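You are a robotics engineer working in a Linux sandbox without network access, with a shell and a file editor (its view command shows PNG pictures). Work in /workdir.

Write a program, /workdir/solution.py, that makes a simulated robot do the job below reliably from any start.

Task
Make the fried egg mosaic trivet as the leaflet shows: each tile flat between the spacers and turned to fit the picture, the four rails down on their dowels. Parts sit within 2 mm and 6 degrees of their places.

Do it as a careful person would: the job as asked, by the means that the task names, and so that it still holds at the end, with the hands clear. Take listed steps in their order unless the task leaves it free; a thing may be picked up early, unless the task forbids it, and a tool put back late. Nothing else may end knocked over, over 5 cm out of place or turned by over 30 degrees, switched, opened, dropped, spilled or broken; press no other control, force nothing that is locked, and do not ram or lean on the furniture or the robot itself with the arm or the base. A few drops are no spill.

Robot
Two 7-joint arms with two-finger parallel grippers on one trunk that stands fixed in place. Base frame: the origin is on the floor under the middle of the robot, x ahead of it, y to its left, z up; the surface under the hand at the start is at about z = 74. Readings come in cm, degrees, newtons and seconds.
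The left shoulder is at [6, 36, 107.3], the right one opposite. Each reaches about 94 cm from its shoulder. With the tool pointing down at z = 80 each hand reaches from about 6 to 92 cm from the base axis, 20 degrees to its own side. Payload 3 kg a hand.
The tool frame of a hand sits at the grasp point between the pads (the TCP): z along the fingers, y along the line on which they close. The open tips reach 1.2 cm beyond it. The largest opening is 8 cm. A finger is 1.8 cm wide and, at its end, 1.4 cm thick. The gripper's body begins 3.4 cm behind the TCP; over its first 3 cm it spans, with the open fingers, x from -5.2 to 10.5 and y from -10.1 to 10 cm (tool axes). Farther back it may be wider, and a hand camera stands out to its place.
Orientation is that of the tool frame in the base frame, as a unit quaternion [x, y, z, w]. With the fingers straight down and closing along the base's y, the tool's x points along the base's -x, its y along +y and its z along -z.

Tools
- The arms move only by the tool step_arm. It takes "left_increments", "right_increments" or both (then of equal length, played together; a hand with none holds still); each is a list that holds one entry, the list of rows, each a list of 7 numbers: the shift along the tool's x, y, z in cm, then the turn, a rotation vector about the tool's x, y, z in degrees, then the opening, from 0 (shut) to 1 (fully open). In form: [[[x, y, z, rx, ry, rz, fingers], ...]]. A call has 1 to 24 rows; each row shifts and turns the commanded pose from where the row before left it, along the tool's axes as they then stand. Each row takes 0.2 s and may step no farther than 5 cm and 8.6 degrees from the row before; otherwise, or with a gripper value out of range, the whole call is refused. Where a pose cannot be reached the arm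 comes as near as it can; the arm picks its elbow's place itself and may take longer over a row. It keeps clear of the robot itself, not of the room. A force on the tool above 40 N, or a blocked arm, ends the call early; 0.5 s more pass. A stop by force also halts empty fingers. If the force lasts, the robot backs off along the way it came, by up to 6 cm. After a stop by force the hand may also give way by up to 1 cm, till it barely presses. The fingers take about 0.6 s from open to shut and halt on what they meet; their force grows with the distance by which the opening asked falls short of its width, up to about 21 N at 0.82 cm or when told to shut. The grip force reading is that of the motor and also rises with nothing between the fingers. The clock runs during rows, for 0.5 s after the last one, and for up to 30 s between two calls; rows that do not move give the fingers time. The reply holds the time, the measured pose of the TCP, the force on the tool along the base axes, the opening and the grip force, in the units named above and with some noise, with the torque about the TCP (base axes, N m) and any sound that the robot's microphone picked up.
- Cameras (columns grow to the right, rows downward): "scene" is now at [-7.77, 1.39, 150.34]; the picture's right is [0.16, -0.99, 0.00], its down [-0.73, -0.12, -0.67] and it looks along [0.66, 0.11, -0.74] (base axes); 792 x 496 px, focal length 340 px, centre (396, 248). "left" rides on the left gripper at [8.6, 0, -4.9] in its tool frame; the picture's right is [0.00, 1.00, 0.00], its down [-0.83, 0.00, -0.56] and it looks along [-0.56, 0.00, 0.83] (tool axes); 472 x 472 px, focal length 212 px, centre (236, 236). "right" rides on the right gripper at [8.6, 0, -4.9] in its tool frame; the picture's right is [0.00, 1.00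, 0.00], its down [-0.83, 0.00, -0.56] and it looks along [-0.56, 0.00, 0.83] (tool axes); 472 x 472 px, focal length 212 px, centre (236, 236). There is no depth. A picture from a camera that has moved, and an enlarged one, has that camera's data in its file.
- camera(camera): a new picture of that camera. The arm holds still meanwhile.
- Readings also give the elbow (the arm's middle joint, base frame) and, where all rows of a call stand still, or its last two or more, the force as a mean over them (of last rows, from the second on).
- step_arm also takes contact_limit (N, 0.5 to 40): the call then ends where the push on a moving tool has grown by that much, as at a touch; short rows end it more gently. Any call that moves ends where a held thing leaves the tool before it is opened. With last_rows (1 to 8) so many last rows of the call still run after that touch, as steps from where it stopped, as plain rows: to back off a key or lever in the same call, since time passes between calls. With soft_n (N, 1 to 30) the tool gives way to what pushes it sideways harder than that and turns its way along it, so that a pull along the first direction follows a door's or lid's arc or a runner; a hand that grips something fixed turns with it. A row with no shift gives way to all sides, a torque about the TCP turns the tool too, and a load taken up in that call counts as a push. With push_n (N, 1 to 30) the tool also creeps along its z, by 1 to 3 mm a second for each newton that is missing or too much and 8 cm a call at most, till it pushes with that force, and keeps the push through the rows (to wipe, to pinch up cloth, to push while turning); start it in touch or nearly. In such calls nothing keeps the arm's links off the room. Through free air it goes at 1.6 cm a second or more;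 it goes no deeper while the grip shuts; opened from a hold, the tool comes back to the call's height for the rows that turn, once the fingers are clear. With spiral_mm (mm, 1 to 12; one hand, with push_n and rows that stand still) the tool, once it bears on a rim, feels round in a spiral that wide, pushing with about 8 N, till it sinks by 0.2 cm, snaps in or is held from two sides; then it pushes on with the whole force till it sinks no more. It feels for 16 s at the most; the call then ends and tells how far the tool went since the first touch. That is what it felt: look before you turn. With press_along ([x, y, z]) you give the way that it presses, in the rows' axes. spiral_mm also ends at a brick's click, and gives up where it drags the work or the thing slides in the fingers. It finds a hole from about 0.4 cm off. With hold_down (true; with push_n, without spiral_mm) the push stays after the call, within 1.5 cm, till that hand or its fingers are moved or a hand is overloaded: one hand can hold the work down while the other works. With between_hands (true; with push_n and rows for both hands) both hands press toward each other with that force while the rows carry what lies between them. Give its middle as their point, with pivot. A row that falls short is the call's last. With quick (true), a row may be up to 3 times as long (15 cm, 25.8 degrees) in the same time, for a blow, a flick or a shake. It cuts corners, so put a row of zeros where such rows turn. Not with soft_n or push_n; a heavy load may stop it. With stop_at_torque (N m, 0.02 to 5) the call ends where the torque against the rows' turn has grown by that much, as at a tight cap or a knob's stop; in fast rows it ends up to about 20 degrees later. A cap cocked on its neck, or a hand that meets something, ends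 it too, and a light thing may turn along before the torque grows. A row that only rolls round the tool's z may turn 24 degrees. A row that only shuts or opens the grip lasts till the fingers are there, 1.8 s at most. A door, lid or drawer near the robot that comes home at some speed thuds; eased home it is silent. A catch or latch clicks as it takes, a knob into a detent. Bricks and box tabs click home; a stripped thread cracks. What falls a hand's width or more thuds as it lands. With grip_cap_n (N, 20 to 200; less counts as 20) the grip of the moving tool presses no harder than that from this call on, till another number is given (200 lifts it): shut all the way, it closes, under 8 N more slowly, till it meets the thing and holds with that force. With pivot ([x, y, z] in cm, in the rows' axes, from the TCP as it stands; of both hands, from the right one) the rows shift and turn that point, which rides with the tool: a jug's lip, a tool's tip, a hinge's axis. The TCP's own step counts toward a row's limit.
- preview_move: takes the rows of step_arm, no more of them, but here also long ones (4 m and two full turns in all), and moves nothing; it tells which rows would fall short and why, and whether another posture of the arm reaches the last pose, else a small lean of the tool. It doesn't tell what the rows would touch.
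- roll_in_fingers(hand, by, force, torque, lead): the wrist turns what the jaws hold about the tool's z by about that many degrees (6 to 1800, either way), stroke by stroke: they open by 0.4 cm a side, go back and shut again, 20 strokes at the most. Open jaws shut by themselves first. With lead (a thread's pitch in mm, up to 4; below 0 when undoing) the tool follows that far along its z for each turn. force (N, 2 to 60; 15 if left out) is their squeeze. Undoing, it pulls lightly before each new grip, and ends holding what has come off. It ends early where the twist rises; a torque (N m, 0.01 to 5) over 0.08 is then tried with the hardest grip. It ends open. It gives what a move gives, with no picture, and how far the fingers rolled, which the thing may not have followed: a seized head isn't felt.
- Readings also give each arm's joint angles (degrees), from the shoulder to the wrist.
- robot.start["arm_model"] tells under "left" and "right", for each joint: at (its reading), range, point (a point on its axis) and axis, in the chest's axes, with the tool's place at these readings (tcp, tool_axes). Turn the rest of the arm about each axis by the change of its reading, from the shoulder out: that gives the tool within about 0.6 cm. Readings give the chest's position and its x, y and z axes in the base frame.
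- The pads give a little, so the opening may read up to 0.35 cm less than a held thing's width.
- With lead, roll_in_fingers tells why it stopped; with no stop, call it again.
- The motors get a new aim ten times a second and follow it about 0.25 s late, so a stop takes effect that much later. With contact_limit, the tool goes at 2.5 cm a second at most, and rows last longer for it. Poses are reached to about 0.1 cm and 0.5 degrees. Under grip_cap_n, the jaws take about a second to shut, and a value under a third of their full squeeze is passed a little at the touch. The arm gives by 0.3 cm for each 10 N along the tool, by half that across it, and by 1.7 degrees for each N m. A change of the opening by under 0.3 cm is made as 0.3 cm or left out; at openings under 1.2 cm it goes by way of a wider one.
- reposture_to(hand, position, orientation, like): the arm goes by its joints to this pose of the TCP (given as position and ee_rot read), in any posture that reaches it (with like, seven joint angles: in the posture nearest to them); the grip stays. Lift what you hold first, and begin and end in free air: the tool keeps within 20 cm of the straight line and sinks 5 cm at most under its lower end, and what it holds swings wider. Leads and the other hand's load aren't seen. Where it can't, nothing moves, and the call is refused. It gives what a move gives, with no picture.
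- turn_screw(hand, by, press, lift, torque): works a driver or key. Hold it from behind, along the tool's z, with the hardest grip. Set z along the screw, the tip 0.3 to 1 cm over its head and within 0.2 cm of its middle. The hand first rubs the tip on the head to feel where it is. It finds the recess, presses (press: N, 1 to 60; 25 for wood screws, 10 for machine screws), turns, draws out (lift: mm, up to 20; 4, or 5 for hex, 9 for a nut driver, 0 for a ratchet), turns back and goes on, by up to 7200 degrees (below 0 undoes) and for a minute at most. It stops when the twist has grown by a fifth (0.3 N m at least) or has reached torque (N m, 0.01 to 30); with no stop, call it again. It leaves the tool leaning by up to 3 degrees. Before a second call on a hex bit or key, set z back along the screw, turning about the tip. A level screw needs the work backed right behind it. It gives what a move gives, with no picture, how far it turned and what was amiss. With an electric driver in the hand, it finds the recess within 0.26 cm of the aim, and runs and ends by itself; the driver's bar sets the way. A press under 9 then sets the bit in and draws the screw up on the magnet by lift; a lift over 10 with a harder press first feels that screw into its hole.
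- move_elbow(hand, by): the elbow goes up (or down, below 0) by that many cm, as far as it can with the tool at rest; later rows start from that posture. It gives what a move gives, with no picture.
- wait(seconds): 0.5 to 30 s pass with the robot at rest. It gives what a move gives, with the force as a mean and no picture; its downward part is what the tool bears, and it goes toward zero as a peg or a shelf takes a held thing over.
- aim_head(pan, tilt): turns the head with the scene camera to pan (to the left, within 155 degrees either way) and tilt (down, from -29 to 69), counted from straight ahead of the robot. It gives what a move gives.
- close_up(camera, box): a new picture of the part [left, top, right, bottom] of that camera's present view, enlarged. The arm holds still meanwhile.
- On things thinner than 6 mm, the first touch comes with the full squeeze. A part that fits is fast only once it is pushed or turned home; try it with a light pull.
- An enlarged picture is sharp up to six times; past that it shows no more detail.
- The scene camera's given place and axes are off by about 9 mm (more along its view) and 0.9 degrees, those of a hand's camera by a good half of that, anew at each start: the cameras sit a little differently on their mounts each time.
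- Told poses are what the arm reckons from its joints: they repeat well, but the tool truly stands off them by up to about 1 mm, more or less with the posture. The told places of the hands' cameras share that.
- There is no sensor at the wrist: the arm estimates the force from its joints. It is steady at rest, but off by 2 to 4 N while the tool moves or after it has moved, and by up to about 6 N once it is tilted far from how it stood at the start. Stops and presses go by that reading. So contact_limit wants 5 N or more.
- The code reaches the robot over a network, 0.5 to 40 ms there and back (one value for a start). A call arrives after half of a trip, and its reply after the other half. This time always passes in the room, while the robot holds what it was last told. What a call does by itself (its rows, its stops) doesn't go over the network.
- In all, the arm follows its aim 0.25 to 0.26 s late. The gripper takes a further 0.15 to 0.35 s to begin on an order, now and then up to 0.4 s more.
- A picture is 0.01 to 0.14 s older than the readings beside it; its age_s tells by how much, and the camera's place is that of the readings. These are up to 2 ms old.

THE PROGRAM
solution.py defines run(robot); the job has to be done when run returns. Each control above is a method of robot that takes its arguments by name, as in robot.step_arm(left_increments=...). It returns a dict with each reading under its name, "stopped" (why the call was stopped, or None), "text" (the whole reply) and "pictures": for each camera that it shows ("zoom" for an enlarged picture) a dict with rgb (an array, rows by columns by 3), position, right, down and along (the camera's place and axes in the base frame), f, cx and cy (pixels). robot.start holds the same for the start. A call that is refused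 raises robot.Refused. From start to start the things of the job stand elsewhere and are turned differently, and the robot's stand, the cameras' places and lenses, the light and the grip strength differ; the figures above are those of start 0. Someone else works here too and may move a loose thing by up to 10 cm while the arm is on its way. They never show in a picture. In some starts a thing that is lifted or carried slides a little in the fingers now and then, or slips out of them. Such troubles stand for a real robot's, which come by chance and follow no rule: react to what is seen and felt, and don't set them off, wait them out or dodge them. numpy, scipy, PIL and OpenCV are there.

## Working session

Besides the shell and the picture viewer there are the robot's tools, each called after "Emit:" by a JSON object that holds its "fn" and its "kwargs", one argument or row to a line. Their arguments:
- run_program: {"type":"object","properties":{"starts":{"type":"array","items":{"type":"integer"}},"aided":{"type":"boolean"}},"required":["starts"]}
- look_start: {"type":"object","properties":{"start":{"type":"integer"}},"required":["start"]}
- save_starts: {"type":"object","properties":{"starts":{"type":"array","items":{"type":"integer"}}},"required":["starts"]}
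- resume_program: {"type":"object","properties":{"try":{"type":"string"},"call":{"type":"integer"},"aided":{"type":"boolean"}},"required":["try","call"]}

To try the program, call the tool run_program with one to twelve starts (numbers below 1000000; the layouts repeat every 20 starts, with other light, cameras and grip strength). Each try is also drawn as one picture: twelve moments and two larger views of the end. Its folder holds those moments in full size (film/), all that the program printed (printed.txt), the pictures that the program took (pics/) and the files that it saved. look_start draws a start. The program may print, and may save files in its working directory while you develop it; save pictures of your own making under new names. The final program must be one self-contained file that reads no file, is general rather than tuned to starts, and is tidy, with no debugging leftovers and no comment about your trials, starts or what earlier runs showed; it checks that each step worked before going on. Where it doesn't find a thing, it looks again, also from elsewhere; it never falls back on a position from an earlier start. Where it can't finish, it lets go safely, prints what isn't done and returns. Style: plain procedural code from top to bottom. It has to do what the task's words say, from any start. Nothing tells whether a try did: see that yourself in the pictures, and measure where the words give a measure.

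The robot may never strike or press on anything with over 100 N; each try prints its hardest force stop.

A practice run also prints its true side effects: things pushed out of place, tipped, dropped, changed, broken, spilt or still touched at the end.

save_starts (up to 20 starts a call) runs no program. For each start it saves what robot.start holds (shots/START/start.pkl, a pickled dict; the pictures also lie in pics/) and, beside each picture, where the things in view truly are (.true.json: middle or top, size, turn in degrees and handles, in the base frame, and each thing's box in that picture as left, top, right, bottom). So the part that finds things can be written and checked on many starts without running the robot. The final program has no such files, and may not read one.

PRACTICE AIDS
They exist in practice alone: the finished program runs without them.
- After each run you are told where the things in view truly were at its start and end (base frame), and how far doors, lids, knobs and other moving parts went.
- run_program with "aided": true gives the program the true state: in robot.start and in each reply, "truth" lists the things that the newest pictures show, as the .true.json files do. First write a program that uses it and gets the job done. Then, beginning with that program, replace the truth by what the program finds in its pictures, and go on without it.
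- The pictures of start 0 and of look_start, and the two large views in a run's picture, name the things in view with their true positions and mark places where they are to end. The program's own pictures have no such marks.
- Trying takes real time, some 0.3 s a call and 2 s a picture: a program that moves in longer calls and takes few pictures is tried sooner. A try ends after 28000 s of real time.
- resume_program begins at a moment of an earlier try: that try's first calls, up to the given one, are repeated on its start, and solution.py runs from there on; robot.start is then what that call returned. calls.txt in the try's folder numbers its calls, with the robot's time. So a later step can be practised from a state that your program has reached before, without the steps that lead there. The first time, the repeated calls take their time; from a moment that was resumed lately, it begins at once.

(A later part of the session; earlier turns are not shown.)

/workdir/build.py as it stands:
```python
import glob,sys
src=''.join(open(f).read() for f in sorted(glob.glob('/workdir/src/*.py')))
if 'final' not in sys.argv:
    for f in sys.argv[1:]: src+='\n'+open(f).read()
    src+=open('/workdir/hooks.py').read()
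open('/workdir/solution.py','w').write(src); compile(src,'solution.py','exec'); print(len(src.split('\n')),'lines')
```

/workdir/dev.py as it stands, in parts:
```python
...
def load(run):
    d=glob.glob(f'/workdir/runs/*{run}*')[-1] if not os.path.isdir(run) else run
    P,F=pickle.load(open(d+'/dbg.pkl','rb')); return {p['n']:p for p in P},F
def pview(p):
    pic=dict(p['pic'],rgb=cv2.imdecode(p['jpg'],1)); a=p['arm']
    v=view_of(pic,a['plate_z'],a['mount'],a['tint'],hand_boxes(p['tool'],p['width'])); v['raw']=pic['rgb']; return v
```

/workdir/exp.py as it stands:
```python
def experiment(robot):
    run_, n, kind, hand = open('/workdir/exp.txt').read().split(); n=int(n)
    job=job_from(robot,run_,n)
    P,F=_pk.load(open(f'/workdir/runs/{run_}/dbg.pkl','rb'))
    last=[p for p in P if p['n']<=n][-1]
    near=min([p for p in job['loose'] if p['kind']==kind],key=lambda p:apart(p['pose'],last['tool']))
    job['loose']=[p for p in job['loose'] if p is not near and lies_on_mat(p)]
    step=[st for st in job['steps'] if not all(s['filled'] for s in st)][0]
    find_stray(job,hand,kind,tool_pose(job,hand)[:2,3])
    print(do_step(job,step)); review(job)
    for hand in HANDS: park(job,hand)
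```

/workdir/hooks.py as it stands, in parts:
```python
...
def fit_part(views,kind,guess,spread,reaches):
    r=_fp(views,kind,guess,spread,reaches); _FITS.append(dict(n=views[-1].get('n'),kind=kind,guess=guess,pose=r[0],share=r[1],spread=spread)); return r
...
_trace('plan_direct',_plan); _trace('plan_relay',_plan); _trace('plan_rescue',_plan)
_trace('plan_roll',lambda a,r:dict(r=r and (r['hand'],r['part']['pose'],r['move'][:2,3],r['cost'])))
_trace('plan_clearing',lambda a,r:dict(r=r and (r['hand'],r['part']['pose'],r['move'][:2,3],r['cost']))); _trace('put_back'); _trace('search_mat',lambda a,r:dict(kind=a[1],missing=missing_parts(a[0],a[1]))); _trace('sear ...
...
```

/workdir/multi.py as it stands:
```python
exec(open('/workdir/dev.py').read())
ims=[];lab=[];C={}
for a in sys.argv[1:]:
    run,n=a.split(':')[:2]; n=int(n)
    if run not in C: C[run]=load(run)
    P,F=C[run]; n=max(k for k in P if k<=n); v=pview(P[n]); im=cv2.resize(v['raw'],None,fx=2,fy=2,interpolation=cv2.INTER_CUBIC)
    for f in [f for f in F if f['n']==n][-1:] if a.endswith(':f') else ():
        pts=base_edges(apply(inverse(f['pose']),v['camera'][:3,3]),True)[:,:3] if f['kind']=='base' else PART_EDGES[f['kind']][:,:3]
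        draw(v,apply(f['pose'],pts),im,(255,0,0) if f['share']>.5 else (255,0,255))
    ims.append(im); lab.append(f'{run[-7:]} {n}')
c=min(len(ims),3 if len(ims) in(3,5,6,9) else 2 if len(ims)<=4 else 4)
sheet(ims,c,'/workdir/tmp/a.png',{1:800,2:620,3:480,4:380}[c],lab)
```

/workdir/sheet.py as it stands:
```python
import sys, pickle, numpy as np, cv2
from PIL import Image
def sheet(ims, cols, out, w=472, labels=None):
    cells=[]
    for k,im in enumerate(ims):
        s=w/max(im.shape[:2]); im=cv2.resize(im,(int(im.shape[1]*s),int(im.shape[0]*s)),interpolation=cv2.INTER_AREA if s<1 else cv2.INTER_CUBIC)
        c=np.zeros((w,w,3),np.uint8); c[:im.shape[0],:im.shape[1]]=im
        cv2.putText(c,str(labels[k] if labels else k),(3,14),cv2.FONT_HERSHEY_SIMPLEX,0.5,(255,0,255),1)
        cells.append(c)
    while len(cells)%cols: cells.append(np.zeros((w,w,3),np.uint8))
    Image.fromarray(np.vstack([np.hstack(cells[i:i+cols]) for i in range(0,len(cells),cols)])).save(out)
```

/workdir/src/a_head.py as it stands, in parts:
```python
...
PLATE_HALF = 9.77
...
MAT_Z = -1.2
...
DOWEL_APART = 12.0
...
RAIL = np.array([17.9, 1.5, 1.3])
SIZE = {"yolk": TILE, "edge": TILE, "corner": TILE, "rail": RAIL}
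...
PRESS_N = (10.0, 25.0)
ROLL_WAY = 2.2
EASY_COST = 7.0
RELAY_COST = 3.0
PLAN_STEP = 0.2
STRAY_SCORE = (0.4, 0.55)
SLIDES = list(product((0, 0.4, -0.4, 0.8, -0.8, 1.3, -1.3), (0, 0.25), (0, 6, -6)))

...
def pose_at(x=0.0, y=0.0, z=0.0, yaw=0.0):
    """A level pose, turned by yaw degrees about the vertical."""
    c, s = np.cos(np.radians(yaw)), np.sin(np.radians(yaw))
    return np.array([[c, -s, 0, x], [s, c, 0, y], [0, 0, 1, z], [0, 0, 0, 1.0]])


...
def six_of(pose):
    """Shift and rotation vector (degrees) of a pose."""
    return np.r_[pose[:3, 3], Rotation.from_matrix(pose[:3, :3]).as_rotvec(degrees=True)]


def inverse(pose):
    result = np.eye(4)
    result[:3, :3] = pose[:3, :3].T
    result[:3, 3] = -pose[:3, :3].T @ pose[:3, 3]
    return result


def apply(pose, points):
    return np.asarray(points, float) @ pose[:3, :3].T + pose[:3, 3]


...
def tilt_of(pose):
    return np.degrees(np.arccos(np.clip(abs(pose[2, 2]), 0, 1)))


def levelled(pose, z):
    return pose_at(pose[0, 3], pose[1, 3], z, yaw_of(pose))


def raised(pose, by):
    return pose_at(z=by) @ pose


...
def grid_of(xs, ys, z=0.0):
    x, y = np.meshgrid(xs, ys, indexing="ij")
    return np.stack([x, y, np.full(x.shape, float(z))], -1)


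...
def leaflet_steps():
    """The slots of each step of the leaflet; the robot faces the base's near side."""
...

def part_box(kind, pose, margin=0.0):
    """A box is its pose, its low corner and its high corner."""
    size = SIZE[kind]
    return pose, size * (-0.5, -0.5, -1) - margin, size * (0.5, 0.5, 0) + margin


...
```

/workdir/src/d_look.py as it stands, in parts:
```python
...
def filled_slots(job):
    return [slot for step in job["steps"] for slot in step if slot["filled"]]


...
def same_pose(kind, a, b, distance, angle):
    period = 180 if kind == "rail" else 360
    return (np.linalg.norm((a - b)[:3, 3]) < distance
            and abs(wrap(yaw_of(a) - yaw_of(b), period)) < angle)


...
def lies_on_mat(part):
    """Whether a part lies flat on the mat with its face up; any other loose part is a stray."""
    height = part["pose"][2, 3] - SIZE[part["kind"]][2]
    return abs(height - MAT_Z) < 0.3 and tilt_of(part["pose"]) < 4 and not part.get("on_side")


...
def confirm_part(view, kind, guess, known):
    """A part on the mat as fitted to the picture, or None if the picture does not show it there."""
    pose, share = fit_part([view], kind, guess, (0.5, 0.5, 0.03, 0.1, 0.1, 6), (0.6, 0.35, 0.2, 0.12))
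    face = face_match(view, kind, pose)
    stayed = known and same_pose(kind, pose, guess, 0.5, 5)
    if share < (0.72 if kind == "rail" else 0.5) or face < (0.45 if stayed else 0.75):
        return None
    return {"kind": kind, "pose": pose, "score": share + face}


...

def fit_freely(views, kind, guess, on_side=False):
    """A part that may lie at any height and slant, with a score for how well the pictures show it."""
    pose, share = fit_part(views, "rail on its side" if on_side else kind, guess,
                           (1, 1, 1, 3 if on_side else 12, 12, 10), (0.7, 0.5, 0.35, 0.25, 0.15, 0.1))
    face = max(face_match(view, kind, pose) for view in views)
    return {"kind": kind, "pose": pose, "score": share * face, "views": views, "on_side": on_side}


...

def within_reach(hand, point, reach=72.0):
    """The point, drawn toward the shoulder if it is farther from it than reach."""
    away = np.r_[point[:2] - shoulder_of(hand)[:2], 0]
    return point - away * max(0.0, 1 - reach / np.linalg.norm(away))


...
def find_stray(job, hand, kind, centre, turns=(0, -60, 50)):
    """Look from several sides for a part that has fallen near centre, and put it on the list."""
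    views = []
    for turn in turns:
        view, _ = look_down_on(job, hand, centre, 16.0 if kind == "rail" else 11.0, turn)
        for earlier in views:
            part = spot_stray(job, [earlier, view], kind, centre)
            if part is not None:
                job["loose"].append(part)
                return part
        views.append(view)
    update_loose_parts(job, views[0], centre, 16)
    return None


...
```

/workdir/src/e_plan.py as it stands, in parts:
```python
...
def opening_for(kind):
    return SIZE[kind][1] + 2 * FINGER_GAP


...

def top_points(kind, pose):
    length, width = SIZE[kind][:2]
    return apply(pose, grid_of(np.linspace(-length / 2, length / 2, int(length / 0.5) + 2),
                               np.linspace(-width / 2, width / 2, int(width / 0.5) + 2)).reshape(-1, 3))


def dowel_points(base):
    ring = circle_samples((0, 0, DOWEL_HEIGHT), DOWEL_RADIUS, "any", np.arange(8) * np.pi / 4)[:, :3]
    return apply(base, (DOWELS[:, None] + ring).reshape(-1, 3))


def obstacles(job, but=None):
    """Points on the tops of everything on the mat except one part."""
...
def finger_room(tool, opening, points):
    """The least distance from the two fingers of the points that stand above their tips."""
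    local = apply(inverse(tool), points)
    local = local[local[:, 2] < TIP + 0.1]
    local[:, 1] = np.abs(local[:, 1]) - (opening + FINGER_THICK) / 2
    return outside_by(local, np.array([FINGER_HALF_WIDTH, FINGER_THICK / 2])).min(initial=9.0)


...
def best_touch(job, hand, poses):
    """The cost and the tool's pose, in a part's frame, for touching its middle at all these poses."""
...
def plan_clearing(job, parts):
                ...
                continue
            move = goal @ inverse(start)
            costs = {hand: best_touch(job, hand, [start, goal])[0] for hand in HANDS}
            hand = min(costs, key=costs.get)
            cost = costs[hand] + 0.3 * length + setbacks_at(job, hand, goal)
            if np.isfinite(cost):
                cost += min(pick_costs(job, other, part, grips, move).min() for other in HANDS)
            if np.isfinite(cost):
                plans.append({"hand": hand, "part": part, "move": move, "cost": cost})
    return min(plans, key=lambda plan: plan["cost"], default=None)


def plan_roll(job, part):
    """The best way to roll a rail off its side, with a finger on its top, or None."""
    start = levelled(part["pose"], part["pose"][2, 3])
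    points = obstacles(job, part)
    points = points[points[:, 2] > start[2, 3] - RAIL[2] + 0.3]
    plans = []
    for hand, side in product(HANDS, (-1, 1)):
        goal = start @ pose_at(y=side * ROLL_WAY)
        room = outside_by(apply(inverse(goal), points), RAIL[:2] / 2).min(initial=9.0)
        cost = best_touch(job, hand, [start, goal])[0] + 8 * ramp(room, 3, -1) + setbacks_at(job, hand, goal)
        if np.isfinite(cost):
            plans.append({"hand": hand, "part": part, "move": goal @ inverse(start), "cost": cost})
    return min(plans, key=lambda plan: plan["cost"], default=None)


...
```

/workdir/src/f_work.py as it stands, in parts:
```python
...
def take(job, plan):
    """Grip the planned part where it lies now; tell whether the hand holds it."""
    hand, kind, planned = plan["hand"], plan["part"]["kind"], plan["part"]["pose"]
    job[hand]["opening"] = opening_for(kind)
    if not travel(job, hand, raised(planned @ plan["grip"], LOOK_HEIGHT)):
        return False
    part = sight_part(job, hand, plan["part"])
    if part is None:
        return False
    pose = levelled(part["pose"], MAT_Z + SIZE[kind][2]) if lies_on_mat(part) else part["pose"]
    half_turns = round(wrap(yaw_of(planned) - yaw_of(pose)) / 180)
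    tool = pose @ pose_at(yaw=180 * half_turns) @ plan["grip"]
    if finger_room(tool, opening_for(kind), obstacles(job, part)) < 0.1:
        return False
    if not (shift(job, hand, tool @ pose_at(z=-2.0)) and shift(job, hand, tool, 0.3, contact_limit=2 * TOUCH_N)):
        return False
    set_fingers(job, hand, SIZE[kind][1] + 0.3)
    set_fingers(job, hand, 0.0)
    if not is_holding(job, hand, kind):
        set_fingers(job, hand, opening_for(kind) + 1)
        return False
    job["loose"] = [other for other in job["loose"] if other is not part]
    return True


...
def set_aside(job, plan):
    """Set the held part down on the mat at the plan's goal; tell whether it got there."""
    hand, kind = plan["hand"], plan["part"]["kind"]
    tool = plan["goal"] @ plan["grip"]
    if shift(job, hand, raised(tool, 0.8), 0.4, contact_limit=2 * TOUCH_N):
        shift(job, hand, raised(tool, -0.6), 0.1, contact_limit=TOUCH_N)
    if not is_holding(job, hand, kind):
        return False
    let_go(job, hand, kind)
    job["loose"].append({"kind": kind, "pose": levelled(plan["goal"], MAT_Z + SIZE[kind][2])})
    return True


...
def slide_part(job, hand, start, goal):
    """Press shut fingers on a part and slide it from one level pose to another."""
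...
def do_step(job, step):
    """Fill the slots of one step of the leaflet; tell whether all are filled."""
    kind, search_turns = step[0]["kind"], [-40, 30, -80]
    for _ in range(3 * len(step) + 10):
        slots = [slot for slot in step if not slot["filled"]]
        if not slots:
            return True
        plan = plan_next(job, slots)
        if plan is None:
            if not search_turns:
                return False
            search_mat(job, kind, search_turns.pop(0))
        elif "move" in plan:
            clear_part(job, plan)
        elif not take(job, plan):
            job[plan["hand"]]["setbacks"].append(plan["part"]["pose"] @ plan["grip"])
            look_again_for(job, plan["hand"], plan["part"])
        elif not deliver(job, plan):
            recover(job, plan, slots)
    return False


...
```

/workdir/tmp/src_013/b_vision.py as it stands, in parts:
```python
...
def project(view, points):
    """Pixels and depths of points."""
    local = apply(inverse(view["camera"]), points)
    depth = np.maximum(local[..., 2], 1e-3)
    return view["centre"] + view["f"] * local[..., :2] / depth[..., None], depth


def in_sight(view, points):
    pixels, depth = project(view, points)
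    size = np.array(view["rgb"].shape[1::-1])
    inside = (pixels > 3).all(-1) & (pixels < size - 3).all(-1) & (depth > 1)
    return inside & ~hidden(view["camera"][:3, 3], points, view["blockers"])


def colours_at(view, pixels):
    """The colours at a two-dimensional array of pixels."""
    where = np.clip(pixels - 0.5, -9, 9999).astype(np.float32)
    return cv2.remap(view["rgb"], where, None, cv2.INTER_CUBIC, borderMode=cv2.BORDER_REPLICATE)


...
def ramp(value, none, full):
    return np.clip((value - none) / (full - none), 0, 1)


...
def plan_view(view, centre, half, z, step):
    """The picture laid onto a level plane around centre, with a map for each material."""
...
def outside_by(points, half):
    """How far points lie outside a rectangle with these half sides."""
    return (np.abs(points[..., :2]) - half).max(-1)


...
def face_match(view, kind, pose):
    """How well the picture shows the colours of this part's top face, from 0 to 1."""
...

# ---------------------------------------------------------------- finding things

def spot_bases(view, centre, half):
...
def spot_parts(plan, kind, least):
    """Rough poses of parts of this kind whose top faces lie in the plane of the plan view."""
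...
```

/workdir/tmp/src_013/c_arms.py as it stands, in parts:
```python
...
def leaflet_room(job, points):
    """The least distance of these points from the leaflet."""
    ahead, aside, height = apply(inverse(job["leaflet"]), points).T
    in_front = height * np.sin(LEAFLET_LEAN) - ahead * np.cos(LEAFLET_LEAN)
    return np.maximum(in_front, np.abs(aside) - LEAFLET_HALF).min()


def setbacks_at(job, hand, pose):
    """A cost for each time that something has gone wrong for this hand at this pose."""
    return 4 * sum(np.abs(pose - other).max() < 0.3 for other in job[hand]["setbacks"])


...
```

View /workdir/tmp/a.png

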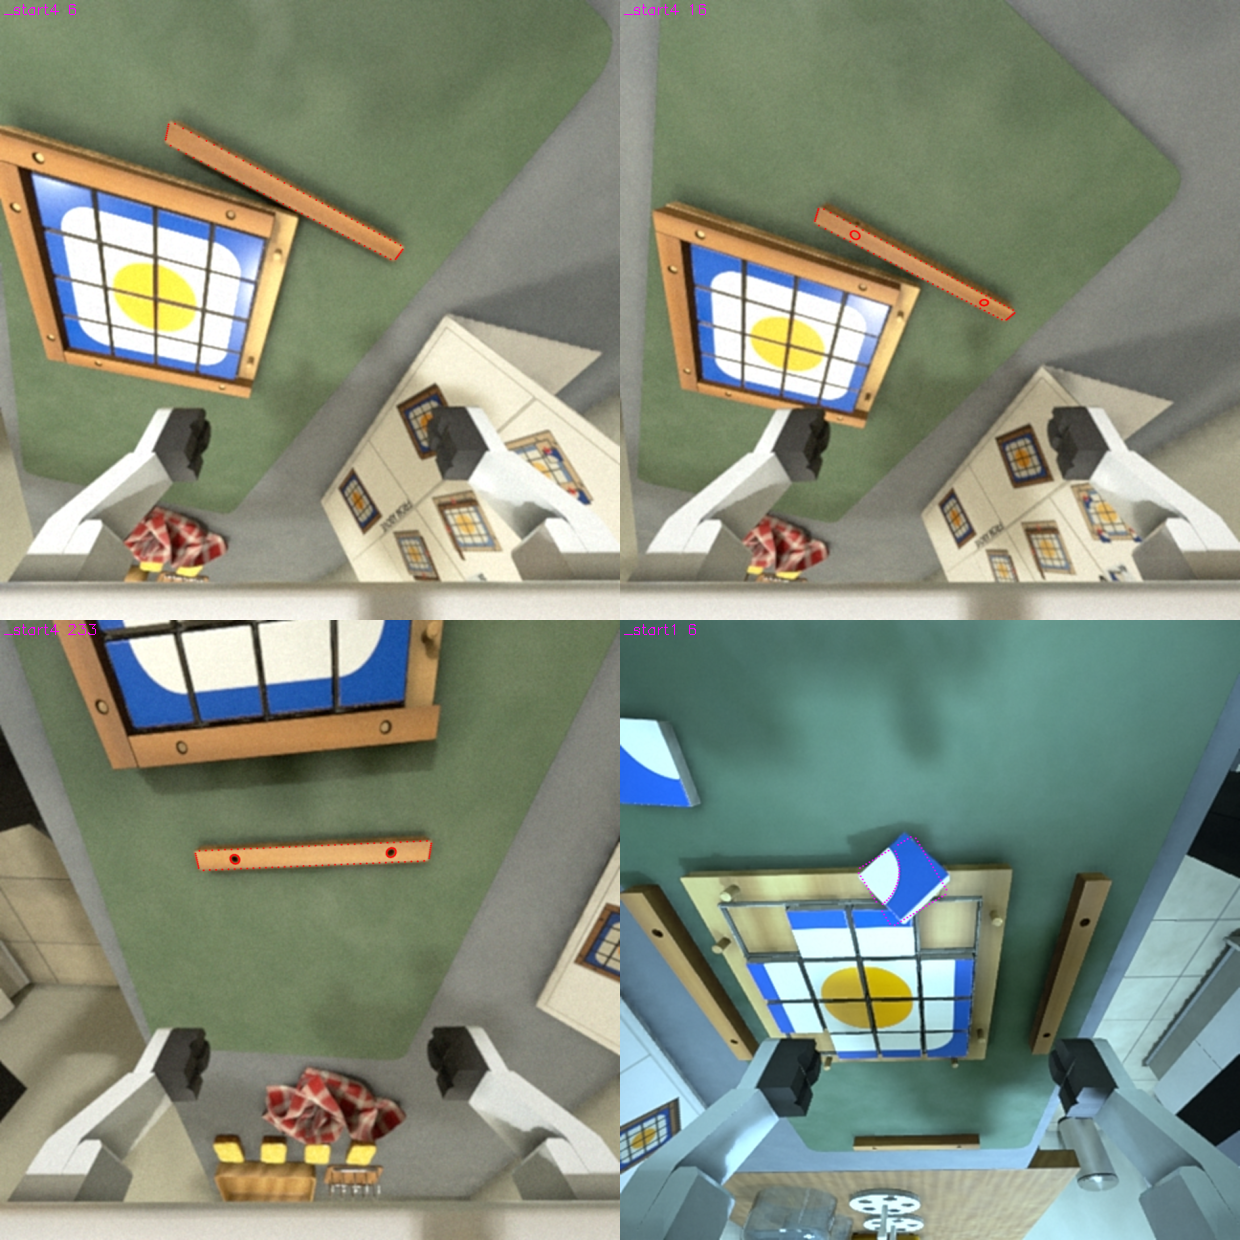

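```bash
cd /workdir && python - <<'EOF'
def sub(path, old, new, count=1):
    s=open(path).read()
    assert old in s, (path, old[:60])
    open(path,'w').write(s.replace(old,new,count))
s=open('src/d_look.py').read()
a=s.index('def fit_freely'); b=s.index('def within_reach')
s=s[:a]+'''def fit_freely(views, kind, guess, passes=2, on_side=False):
    """A part that may lie at any height and slant, with a score for how well the pictures show it."""
    pose, share = guess, 0.0
    for _ in range(passes):
        if share < 0.85:
            pose, share = fit_part(views, "rail on its side" if on_side else kind, pose,
                                   (1, 1, 1, 3 if on_side else 15, 15, 10), (0.7, 0.5, 0.35, 0.25, 0.15, 0.1))
    face = max(face_match(view, kind, pose) for view in views)
    if kind == "rail" and on_side == any(shows_holes(view, pose) for view in views):
        face = 0.0
    return {"kind": kind, "pose": pose, "score": share * face, "views": views, "on_side": on_side}


def is_new_and_possible(job, kind, pose):
    """Whether such a part is on no list yet, and neither floats nor is sunk into what lies under it."""
    if any(other["kind"] == kind and same_pose(kind, pose, other["pose"], 0.6, 8) for other in job["loose"]):
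        return False
    points = top_points(kind, inverse(job["base"]) @ pose @ pose_at(z=-SIZE[kind][2] / 2))
    floor = np.where(outside_by(points, PLATE_HALF - 0.2) < 0, 0.0, MAT_Z)
    for slot in filled_slots(job):
        size = SIZE[slot["kind"]]
        floor[outside_by(apply(inverse(slot["local"]), points), size[:2] / 2 - 0.2) < 0] = size[2]
    return 0.05 < (points[:, 2] - floor).min() < 2.0 and leaflet_room(job, [pose[:3, 3]]) > 0


def spot_stray(job, views, kind, centre):
    """The part of this kind near centre that two pictures agree on, whatever it lies on, or None."""
    def likeliest(parts, count):
        best = []
        for part in sorted(parts, key=lambda part: -part["score"]):
            repeated = any(same_pose(kind, part["pose"], other["pose"], 0.3, 4) for other in best)
            if not repeated and is_new_and_possible(job, kind, part["pose"]):
                best.append(part)
        return best[:count]

    guesses = []
    for view, under in product(views, (MAT_Z, -0.3, 0.5, 1.0)):
        plan = plan_view(view, centre, [8 + SIZE[kind][0] / 2] * 2, under + SIZE[kind][2], PLAN_STEP)
        poses = [pose for pose in spot_parts(plan, kind, 0.45) if is_new_and_possible(job, kind, pose)]
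        guesses += [(view, pose) for pose in poses[:10]]
    for on_side in (False, True) if kind == "rail" else (False,):
        rough = likeliest([fit_freely([view], kind, pose, 2, on_side) for view, pose in guesses], 8)
        best = likeliest([fit_freely(views, kind, part["pose"], 4, on_side) for part in rough], 1)
        if best and best[0]["score"] > (0.8 if on_side else 0.6 if kind == "rail" else 0.45):
            return best[0]
    return None


'''+s[b:]
open('src/d_look.py','w').write(s)
sub('src/a_head.py','STRAY_SCORE = (0.4, 0.55)\n','')
sub('src/a_head.py','ROLL_WAY = 2.2\n','ROLL_WAY = (0.9, 2.8)\n')
sub('src/b_vision.py','''# ---------------------------------------------------------------- finding things
''','''def shows_holes(view, pose):
    """Whether a rail's top face is dark at those of its holes that are in sight."""
    points = apply(pose, grid_of((-DOWEL_APART / 2, DOWEL_APART / 2), [0.0]) + grid_of([0.0], (0, -0.8, 0.8))[..., [1, 0, 2]])
    red = colours_at(view, project(view, points)[0])[in_sight(view, points).all(1), :, 0]
    return len(red) > 0 and bool((red[:, 0] < 0.75 * red[:, 1:].mean(1)).all())


# ---------------------------------------------------------------- finding things
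''')
sub('src/e_plan.py','''        goal = start @ pose_at(y=side * ROLL_WAY)
        room = outside_by(apply(inverse(goal), points), RAIL[:2] / 2).min(initial=9.0)
        cost = best_touch(job, hand, [start, goal])[0] + 8 * ramp(room, 3, -1) + setbacks_at(job, hand, goal)
        if np.isfinite(cost):
            plans.append({"hand": hand, "part": part, "move": goal @ inverse(start), "cost": cost})''','''        way = [start @ pose_at(y=side * distance) for distance in ROLL_WAY]
        room = outside_by(apply(inverse(way[1]), points), RAIL[:2] / 2).min(initial=9.0)
        cost = best_touch(job, hand, way)[0] + 8 * ramp(room, 3, -1) + setbacks_at(job, hand, way[1])
        if np.isfinite(cost):
            plans.append({"hand": hand, "part": part, "way": way, "cost": cost})''')
sub('src/e_plan.py','''with a finger on its top, or None''','''with the fingers on the front of its top, or None''')
sub('src/e_plan.py','''plans.append({"hand": hand, "part": part, "move": move, "cost": cost})''','''plans.append({"hand": hand, "part": part, "way": [start, goal], "cost": cost})''')
sub('src/f_work.py','''    start = levelled(part["pose"], part["pose"][2, 3])
    slide_part(job, hand, start, plan["move"] @ start)
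    job[hand]["setbacks"].append(plan["move"] @ start)
    part["pose"] = plan["move"] @ part["pose"]
''','''    start, goal = plan["way"]
    slide_part(job, hand, start, goal)
    job[hand]["setbacks"].append(goal)
    part["pose"] = goal @ inverse(start) @ part["pose"]
''')
sub('src/f_work.py','elif "move" in plan:','elif "way" in plan:')
s=open('hooks.py').read().replace("r['move'][:2,3]","(r['way'][1]-r['way'][0])[:2,3]"); open('hooks.py','w').write(s)
EOF
cat > t_stray.py <<'EOF'
exec(open('/workdir/dev.py').read())
def jobat(p):
    job={'steps':leaflet_steps(),'loose':[q for q in p['loose'] if lies_on_mat(q)],'base':p['base'],'leaflet':p['leaflet']}
    for st in job['steps']:
        for s in st: s['filled']=s['name'] in p['filled']
    return job
for a in sys.argv[1:]:
    run,n,kind=a.split(':'); P,F=load('runs/'+run); ks=sorted(k for k in P if k<=int(n))[-2:]
    job=jobat(P[ks[1]]); t=time.time()
    r=spot_stray(job,[pview(P[k]) for k in ks],kind,P[ks[1]]['tool'][:2,3])
    print(a,ks,r and (six_of(r['pose']).round(2),round(tilt_of(r['pose']),1),round(r['score'],2),r['on_side']),round(time.time()-t,1))
EOF
python t_stray.py 014_start1:6:corner 015_start4:6:rail 015_start4:16:rail 015_start4:79:rail 015_start4:88:rail 015_start4:151:rail 015_start4:214:rail 015_start4:223:rail 015_start4:233:rail
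```

```text
014_start1:6:corner [4, 6] (array([ 62.86,  -8.88,   1.24,  29.65, -49.07, 126.53]), np.float64(45.5), np.float64(0.96), False) 1.1
015_start4:6:rail [4, 6] (array([ 74.84,  33.2 ,   0.23,   0.53,   0.18, 177.41]), np.float64(0.4), np.float64(0.98), True) 3.1
015_start4:16:rail [14, 16] (array([74.92, 33.85,  0.33, -2.33,  0.78, -1.91]), np.float64(2.5), np.float64(0.91), True) 3.4
015_start4:79:rail [77, 79] None 2.3
015_start4:88:rail [86, 88] (array([71.22,  5.42,  0.31, -3.64,  0.41,  7.2 ]), np.float64(3.7), np.float64(1.0), True) 2.9
015_start4:151:rail [149, 151] (array([66.96, 37.11,  0.2 ,  5.81,  0.21,  7.82]), np.float64(5.8), np.float64(1.0), True) 2.3
015_start4:214:rail [212, 214] None 2.6
015_start4:223:rail [221, 223] None 3.2
015_start4:233:rail [231, 233] (array([71.23,  4.84,  0.  , -7.37, -0.2 ,  5.34]), np.float64(7.4), np.float64(0.78), False) 1.2
```

```bash
cd /workdir && python - <<'EOF'
def sub(path, old, new, count=1):
    s=open(path).read()
    assert old in s, (path, old[:60])
    open(path,'w').write(s.replace(old,new,count))
sub('src/d_look.py','''    height = part["pose"][2, 3] - SIZE[part["kind"]][2]
    return abs(height - MAT_Z) < 0.3 and tilt_of(part["pose"]) < 4 and not part.get("on_side")
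''','''    heights = top_points(part["kind"], part["pose"])[:, 2] - SIZE[part["kind"]][2]
    return np.abs(heights - MAT_Z).max() < 0.35 and not part.get("on_side")


def laid_flat(kind, pose):
    return levelled(pose, MAT_Z + SIZE[kind][2])
''')
sub('src/d_look.py','''    pose, share = fit_part([view], kind, guess, (0.5, 0.5, 0.03, 0.1, 0.1, 6), (0.6, 0.35, 0.2, 0.12))
''','''    pose, share = fit_part([view], kind, laid_flat(kind, guess), (0.5, 0.5, 0.03, 0.1, 0.1, 6),
                           (0.6, 0.35, 0.2, 0.12))
''')
sub('src/d_look.py','''            if part is not None:
                job["loose"].append(part)
                return part
        views''','''            if part is not None:
                if lies_on_mat(part):
                    part["pose"] = laid_flat(kind, part["pose"])
                job["loose"].append(part)
                return part
        views''')
sub('src/f_work.py','levelled(part["pose"], MAT_Z + SIZE[kind][2]) if','laid_flat(kind, part["pose"]) if')
sub('src/f_work.py','levelled(plan["goal"], MAT_Z + SIZE[kind][2])','laid_flat(kind, plan["goal"])')
s=open('src/e_plan.py').read()
a=s.index('def top_points'); b=s.index('def dowel_points')
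tp=s[a:b]; open('src/e_plan.py','w').write(s[:a]+s[b:])
sub('src/a_head.py','def part_box(',tp+'def part_box(')
EOF
python build.py exp.py
```

```text
1852 lines
```

Emit:
{"fn": "resume_program", "kwargs": {
  "try": "013_start4",
  "call": 562,
  "aided": true
}}

```text
start 4: the program ran to its end; ended at 818 s after 41 calls; force stops 0; side effects: none; picture: runs/016_start4/film.png
truly, at the start (base frame, cm): trivet base middle [72.4, 13.0, 75.9], turned -93.0 degrees; yolk tile middle [60.0, 36.6, 75.2], turned -93.0 degrees; edge tile middle [74.6, 28.4, 75.2], turned 174.0 degrees; edge tile middle [65.6, -2.2, 75.2], turned -97.0 degrees; corner tile middle [73.1, -2.6, 75.2], turned 1.0 degrees; frame rail middle [57.4, 13.7, 75.4], turned -93.0 degrees; yolk tile middle [67.5, 36.3, 75.2], turned -94.0 degrees; edge tile middle [80.3, -10.4, 75.2], turned -92.0 degrees; edge tile middle [75.0, 35.9, 75.2], turned -2.0 degrees; corner tile middle [72.8, -10.0, 75.2], turned 2.0 degrees; frame rail middle [85.6, 12.4, 75.4], turned -93.0 degrees; yolk tile middle [67.1, 28.8, 75.2], turned 83.0 degrees; edge tile middle [57.8, -9.3, 75.2], turned 175.0 degrees; edge tile middle [59.2, -1.1, 75.2], turned 25.0 degrees; corner tile middle [65.3, -9.7, 75.2], turned -4.0 degrees; frame rail middle [71.9, 44.6, 75.4], turned -3.0 degrees
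truly, at the end (base frame, cm): trivet base middle [67.0, 21.0, 75.9], turned -83.0 degrees; yolk tile middle [65.3, 18.7, 76.4], turned -172.0 degrees; edge tile middle [72.7, 23.8, 76.4], turned -83.0 degrees; edge tile middle [64.3, 26.7, 76.4], turned 7.0 degrees; corner tile middle [72.2, 27.7, 76.4], turned 7.0 degrees; frame rail middle [58.2, 19.0, 76.6], turned -83.0 degrees; yolk tile middle [64.8, 22.7, 76.4], turned 98.0 degrees; edge tile middle [65.9, 14.8, 76.4], turned -172.0 degrees; edge tile middle [68.2, 27.2, 76.4], turned 7.0 degrees; corner tile middle [61.9, 14.2, 76.4], turned -173.0 degrees; frame rail middle [75.9, 23.0, 76.6], turned -82.0 degrees; yolk tile middle [68.8, 23.3, 76.4], turned 7.0 degrees; edge tile middle [69.8, 15.3, 76.4], turned -172.0 degrees; edge tile middle [61.4, 18.2, 76.4], turned 97.0 degrees; corner tile middle [60.3, 26.1, 76.4], turned 97.0 degrees; frame rail middle [69.0, 12.2, 76.6], turned 8.0 degrees
True
```

```bash
cd /workdir && cut -c1-190 runs/016_start4/log.txt | head -30; echo "013_start13 171 edge left" > exp.txt
```

```text
   6  756.9 spot_stray centre=[77.68 29.92] r=[74.84 33.19 0.25 0.63 1.59 177.39] score=0.99 side=True truth=((f, (74.80, 33.20, 75.60), -3.00, 90))
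   6  756.9 plan_roll r=(left, [74.84 33.19 0.25 0.63 1.59 177.39], [0.09 1.90], 0.83)
   9  763.6 STOP why=in row 12 (left hand): the force on the tool changed by as much as  at=[74.86 34.13 77.54] F=[-0.30 2.20 0.90] w=0.00
  10  771.7 slid z=-1.27 F=[-3.60 1.10 7.20]
  16  780.2 spot_stray centre=[74.92 35.09] r=[74.82 33.93 0.06 1.46 11.35 175.17] score=0.82 side=False truth=((f, (74.80, 33.90, 75.40), -4.00, 180))
  17  780.2 plan_direct hand=left to=far rail part=[74.82 33.93] grip=[-3.00 0.00 0.55 0.00 -0.00 180.00] cost=3.03
  19  784.6 sight_part r=[0.05 0.01 -0.03 -0.00 -0.07 0.29]
  26  794.0 sight_held ok=(True, True) held=([-0.06 -0.06 0.10 -0.00 -0.37 -0.44], 0.93) base=([-0.03 -0.06 -0.07 -0.09 0.03 0.08], 0.90)
  28  795.0 STOP why=in row 14 (left hand): the force on the tool changed by as much as  at=[76.22 20.07 78.12] F=[-0.10 2.00 1.30] w=1.45
  28  798.3 down kind=rail depth=0.78 left=0.43 miss=[0.02 -0.00 -0.43 0.00 -0.00 0.42]
  32  801.8 slot name=far rail off=[-0.01 -0.00 0.20 0.76 0.86 -0.12] share=0.79 face=1.00
  35  805.1 STOP why=in row 18 (left hand): the force on the tool changed by as much as  at=[75.88 22.90 78.50] F=[0.60 1.10 1.00] w=0.00
  35  809.4 pressed height=-0.05 touched=True
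  41  818.4 end real=103.81
```

Emit:
{"fn": "resume_program", "kwargs": {
  "try": "013_start13",
  "call": 171,
  "aided": true
}}

```text
start 13: the program ran to its end; ended at 331 s after 79 calls; force stops 0; side effects: none; picture: runs/017_start13/film.png
truly, at the start (base frame, cm): trivet base middle [68.8, -0.5, 75.9], turned -87.0 degrees; yolk tile middle [54.2, 21.8, 75.2], turned -88.0 degrees; edge tile middle [69.6, 15.0, 75.2], turned 180.0 degrees; edge tile middle [62.3, -16.1, 75.2], turned -160.0 degrees; corner tile middle [71.0, -15.9, 75.2], turned 6.0 degrees; frame rail middle [53.8, -1.2, 75.4], turned -87.0 degrees; yolk tile middle [61.7, 22.2, 75.2], turned -88.0 degrees; edge tile middle [78.8, -23.1, 75.2], turned -86.0 degrees; edge tile middle [69.2, 22.5, 75.2], turned 4.0 degrees; corner tile middle [71.3, -23.4, 75.2], turned 8.0 degrees; frame rail middle [82.0, 0.1, 75.4], turned -87.0 degrees; yolk tile middle [62.8, 16.2, 75.2], turned -27.0 degrees; edge tile middle [58.3, -25.1, 75.2], turned -148.0 degrees; edge tile middle [56.0, -16.6, 75.2], turned -3.0 degrees; corner tile middle [63.8, -23.8, 75.2], turned 1.0 degrees; frame rail middle [65.3, 30.8, 75.4], turned 3.0 degrees
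truly, at the end (base frame, cm): trivet base middle [68.7, -0.5, 75.9], turned -87.0 degrees; yolk tile middle [70.7, -2.4, 76.4], turned -87.0 degrees; edge tile middle [70.4, 5.6, 76.4], turned 3.0 degrees; edge tile middle [62.3, -16.1, 75.2], turned -160.0 degrees; corner tile middle [71.0, -15.9, 75.2], turned 6.0 degrees; frame rail middle [53.8, -1.2, 75.4], turned -87.0 degrees; yolk tile middle [66.8, -2.6, 76.4], turned -178.0 degrees; edge tile middle [78.8, -23.1, 75.2], turned -86.0 degrees; edge tile middle [69.3, 22.4, 75.2], turned 4.0 degrees; corner tile middle [71.3, -23.4, 75.2], turned 8.0 degrees; frame rail middle [82.0, 0.1, 75.4], turned -87.0 degrees; yolk tile middle [70.6, 1.6, 76.4], turned 2.0 degrees; edge tile middle [55.2, -31.7, 75.2], turned -154.0 degrees; edge tile middle [74.8, -2.2, 76.4], turned -87.0 degrees; corner tile middle [63.8, -23.8, 75.2], turned 1.0 degrees; frame rail middle [65.3, 30.8, 75.4], turned 3.0 degrees
True
```

```bash
cd /workdir && cut -c1-190 runs/017_start13/log.txt | head -14
```

```text
   6  235.4 spot_stray centre=[66.15 6.91] r=[62.02 9.73 1.12 -27.78 -39.75 -132.05] score=1.00 side=False truth=((e, (70.40, 5.60, 76.40), 3.00, 0))
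   6  235.4 plan_direct r=None
   6  235.4 plan_relay r=None
   7  235.4 plan_rescue hand=left to=[61.87 15.17 1.05 -22.25 -40.70 -120.29] part=[62.02 9.73] grip=[0.48 0.33 0.30 5.41 40.99 80.18] cost=5.02
  10  238.5 sight_part r=[0.00 0.00 0.00 0.00 0.00 0.00]
  10  238.5 take r=False
  15  244.1 spot_stray centre=[62.02 9.73] r=[62.04 9.44 0.75 -9.81 -28.82 -131.93] score=0.75 side=False truth=()
  15  244.1 plan_direct r=None
  16  244.1 plan_relay hand=left to=[65.90 15.37 -0.30 0.00 0.00 137.62] part=[62.04 9.44] grip=[0.00 0.92 0.69 -7.85 7.85 89.75] cost=7.84
  19  248.0 sight_part r=[0.00 0.00 0.00 0.00 0.00 0.00]
  27  260.7 STOP why=in row 11 (left hand): the force on the tool changed by as much as  at=[65.27 14.76 76.39] F=[0.80 -0.60 2.00] w=3.53
  31  266.5 plan_direct hand=left to=far edge tile 1 part=[65.90 15.37] grip=[0.00 0.00 0.77 0.00 -0.00 90.00] cost=1.53
  33  267.7 sight_part r=[0.05 0.05 -0.00 -0.02 -0.00 -0.94]
  41  278.5 sight_held ok=(True, True) held=([0.03 0.02 0.11 0.49 -0.13 0.14], 0.99) base=([0.05 -0.06 -0.00 -0.13 -0.00 -0.03], 0.89)
```

```bash
cd /workdir && python - <<'EOF'
exec(open('/workdir/dev.py').read())
P,F=load('runs/017_start13')
for f in F:
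    if f['n'] in (9,10) and f['kind']=='edge': print(f['n'],six_of(f['guess']).round(2),six_of(f['pose']).round(2),round(f['share'],2))
EOF
python multi.py 017_start13:6:f 017_start13:10:f 017_start13:15:f 016_start4:19
```

```text
10 [  62.02    9.73    1.12  -27.78  -39.75 -132.05] [  62.02    9.73    1.07  -28.57  -39.81 -132.14] 1.0
```

View /workdir/tmp/a.png

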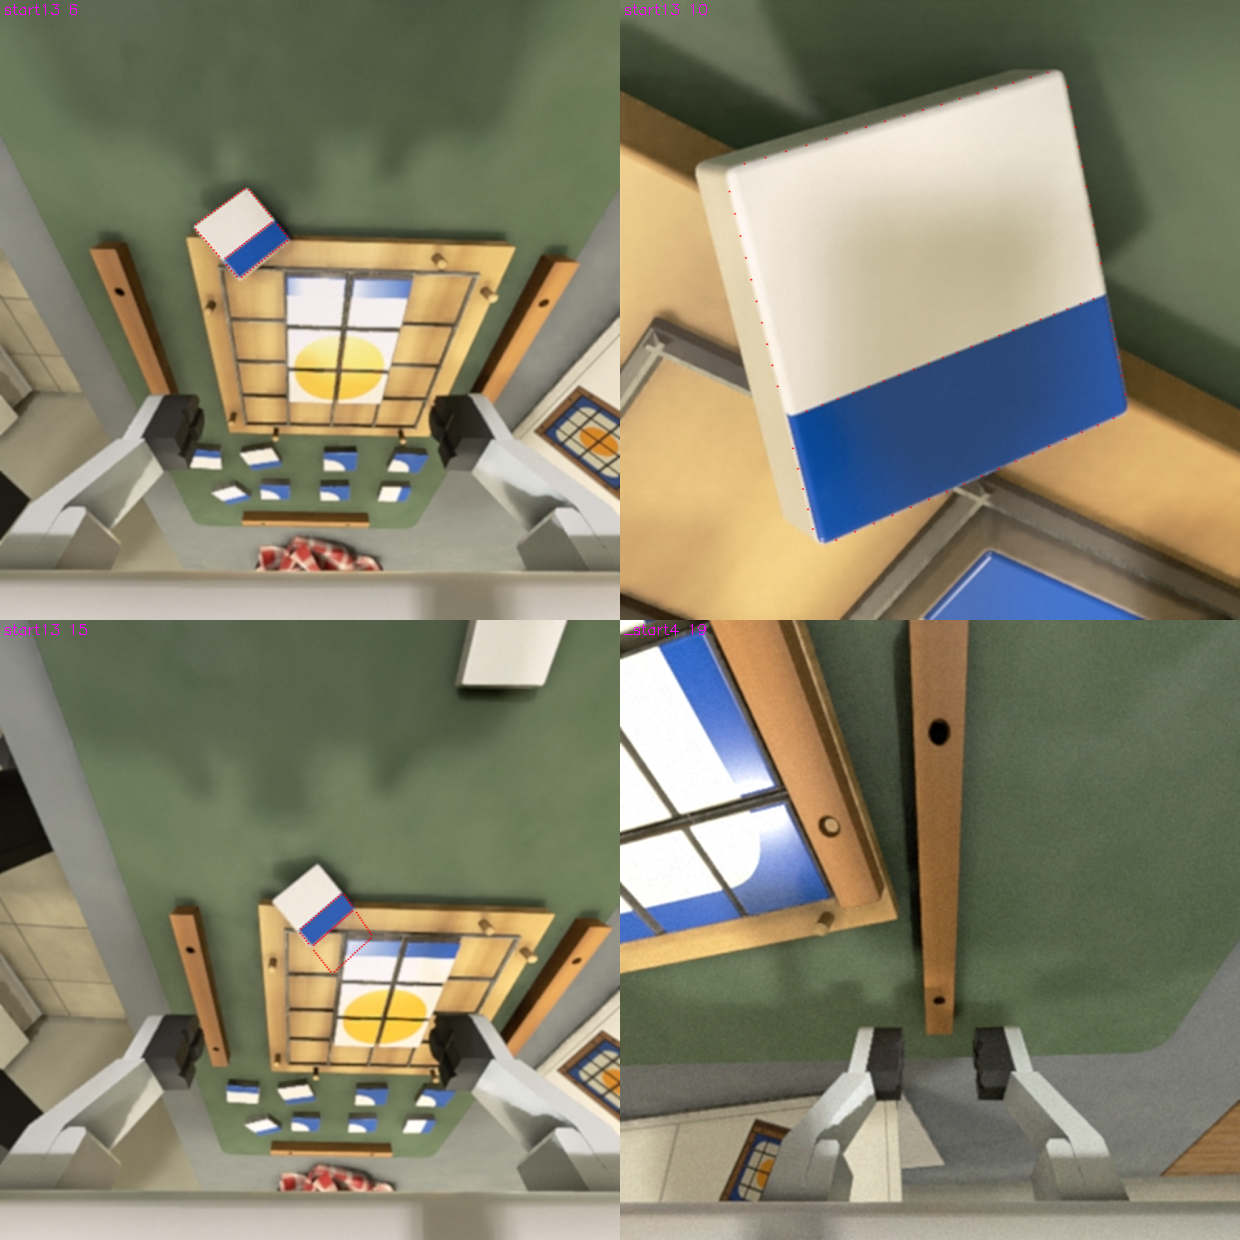

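```bash
cd /workdir && python - <<'EOF'
def sub(path, old, new, count=1):
    s=open(path).read()
    assert old in s, (path, old[:60])
    open(path,'w').write(s.replace(old,new,count))
sub('src/f_work.py','if finger_room(tool, opening_for(kind), obstacles(job, part)) < 0.1:','if finger_room(raised(tool, 0.2), opening_for(kind), obstacles(job, part)) < 0.1:')
EOF
echo 0.3 > inject.txt; python build.py; cat lg.py
```

```text
1840 lines
"""Compact log: one line for each ordinary part, everything else in full."""
import sys,glob,re
for pat in sys.argv[1:]:
  for d in sorted(glob.glob(f'/workdir/runs/*{pat}')):
    print('==',d.split('/')[-1]); cur=''
    for l in open(d+'/log.txt'):
        l=l.rstrip().replace('-0.00','0').replace('0.00','0').replace('ok=(True, True) ','')
        l=re.sub(r'(?<![\d.])0\.(\d)',r'.\1',l)
        w=l.split(None,3)
        if len(w)<3 or not w[0].isdigit(): print(l); continue
        tag=w[2]; rest=w[3] if len(w)>3 else ''
        if 'changed by as m' in l or tag=='find_base': continue
        if tag=='plan_direct' and 'hand=' in l:
            if cur: print(cur)
            m=re.search(r'hand=(\w).* to=(.*) part=.*grip=\[(\S+) (\S+) \S+ (\S+) (\S+) (\S+)\] cost=(\S+)',l)
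            cur=f"{w[0]} {m[1]} {m[2].replace(' tile','')} c{m[8]}"+(f' off{m[3]},{m[4]}' if (m[3],m[4])!=('0','0') else '')+(f' lean{m[5]},{m[6]}' if (m[5],m[6])!=('0','0') else ''); continue
        if tag=='sight_part' and 'None' not in l:
            v=[float(x) for x in re.findall(r'-?[\d.]+',rest)]
            if max(map(abs,v[:3]))>.35: cur+=' SHIFTED'+rest
            continue
        if tag=='sight_held' and 'False' not in l:
            v=[float(x) for x in re.findall(r'-?[\d.]+',rest)]
            odd=max(map(abs,v[:3]))>.3 or max(map(abs,v[3:6]))>2 or v[6]<.8 or v[13]<.7
            cur+=' HELD'+rest if odd else ' h'; continue
        if tag=='down': m=re.search(r'depth=(\S+) left=(\S+)',l); cur+=f' d{m[1]} l{m[2]}'; continue
        if tag=='slot':
            v=[float(x) for x in re.findall(r'-?[\d.]+',rest.split('off=')[1])]
            odd=max(map(abs,v[:3]))>.13 or max(map(abs,v[3:5]))>1.2 or v[6]<.75 or v[7]<.6
            cur+=' SLOT'+rest.split('off=')[1] if odd else ' ok'; continue
        if cur: print(cur); cur=''
        print('   ',w[0],tag,re.sub(r'; the comm.*? at=',' at=',rest)[:230])
    if cur: print(cur)
```

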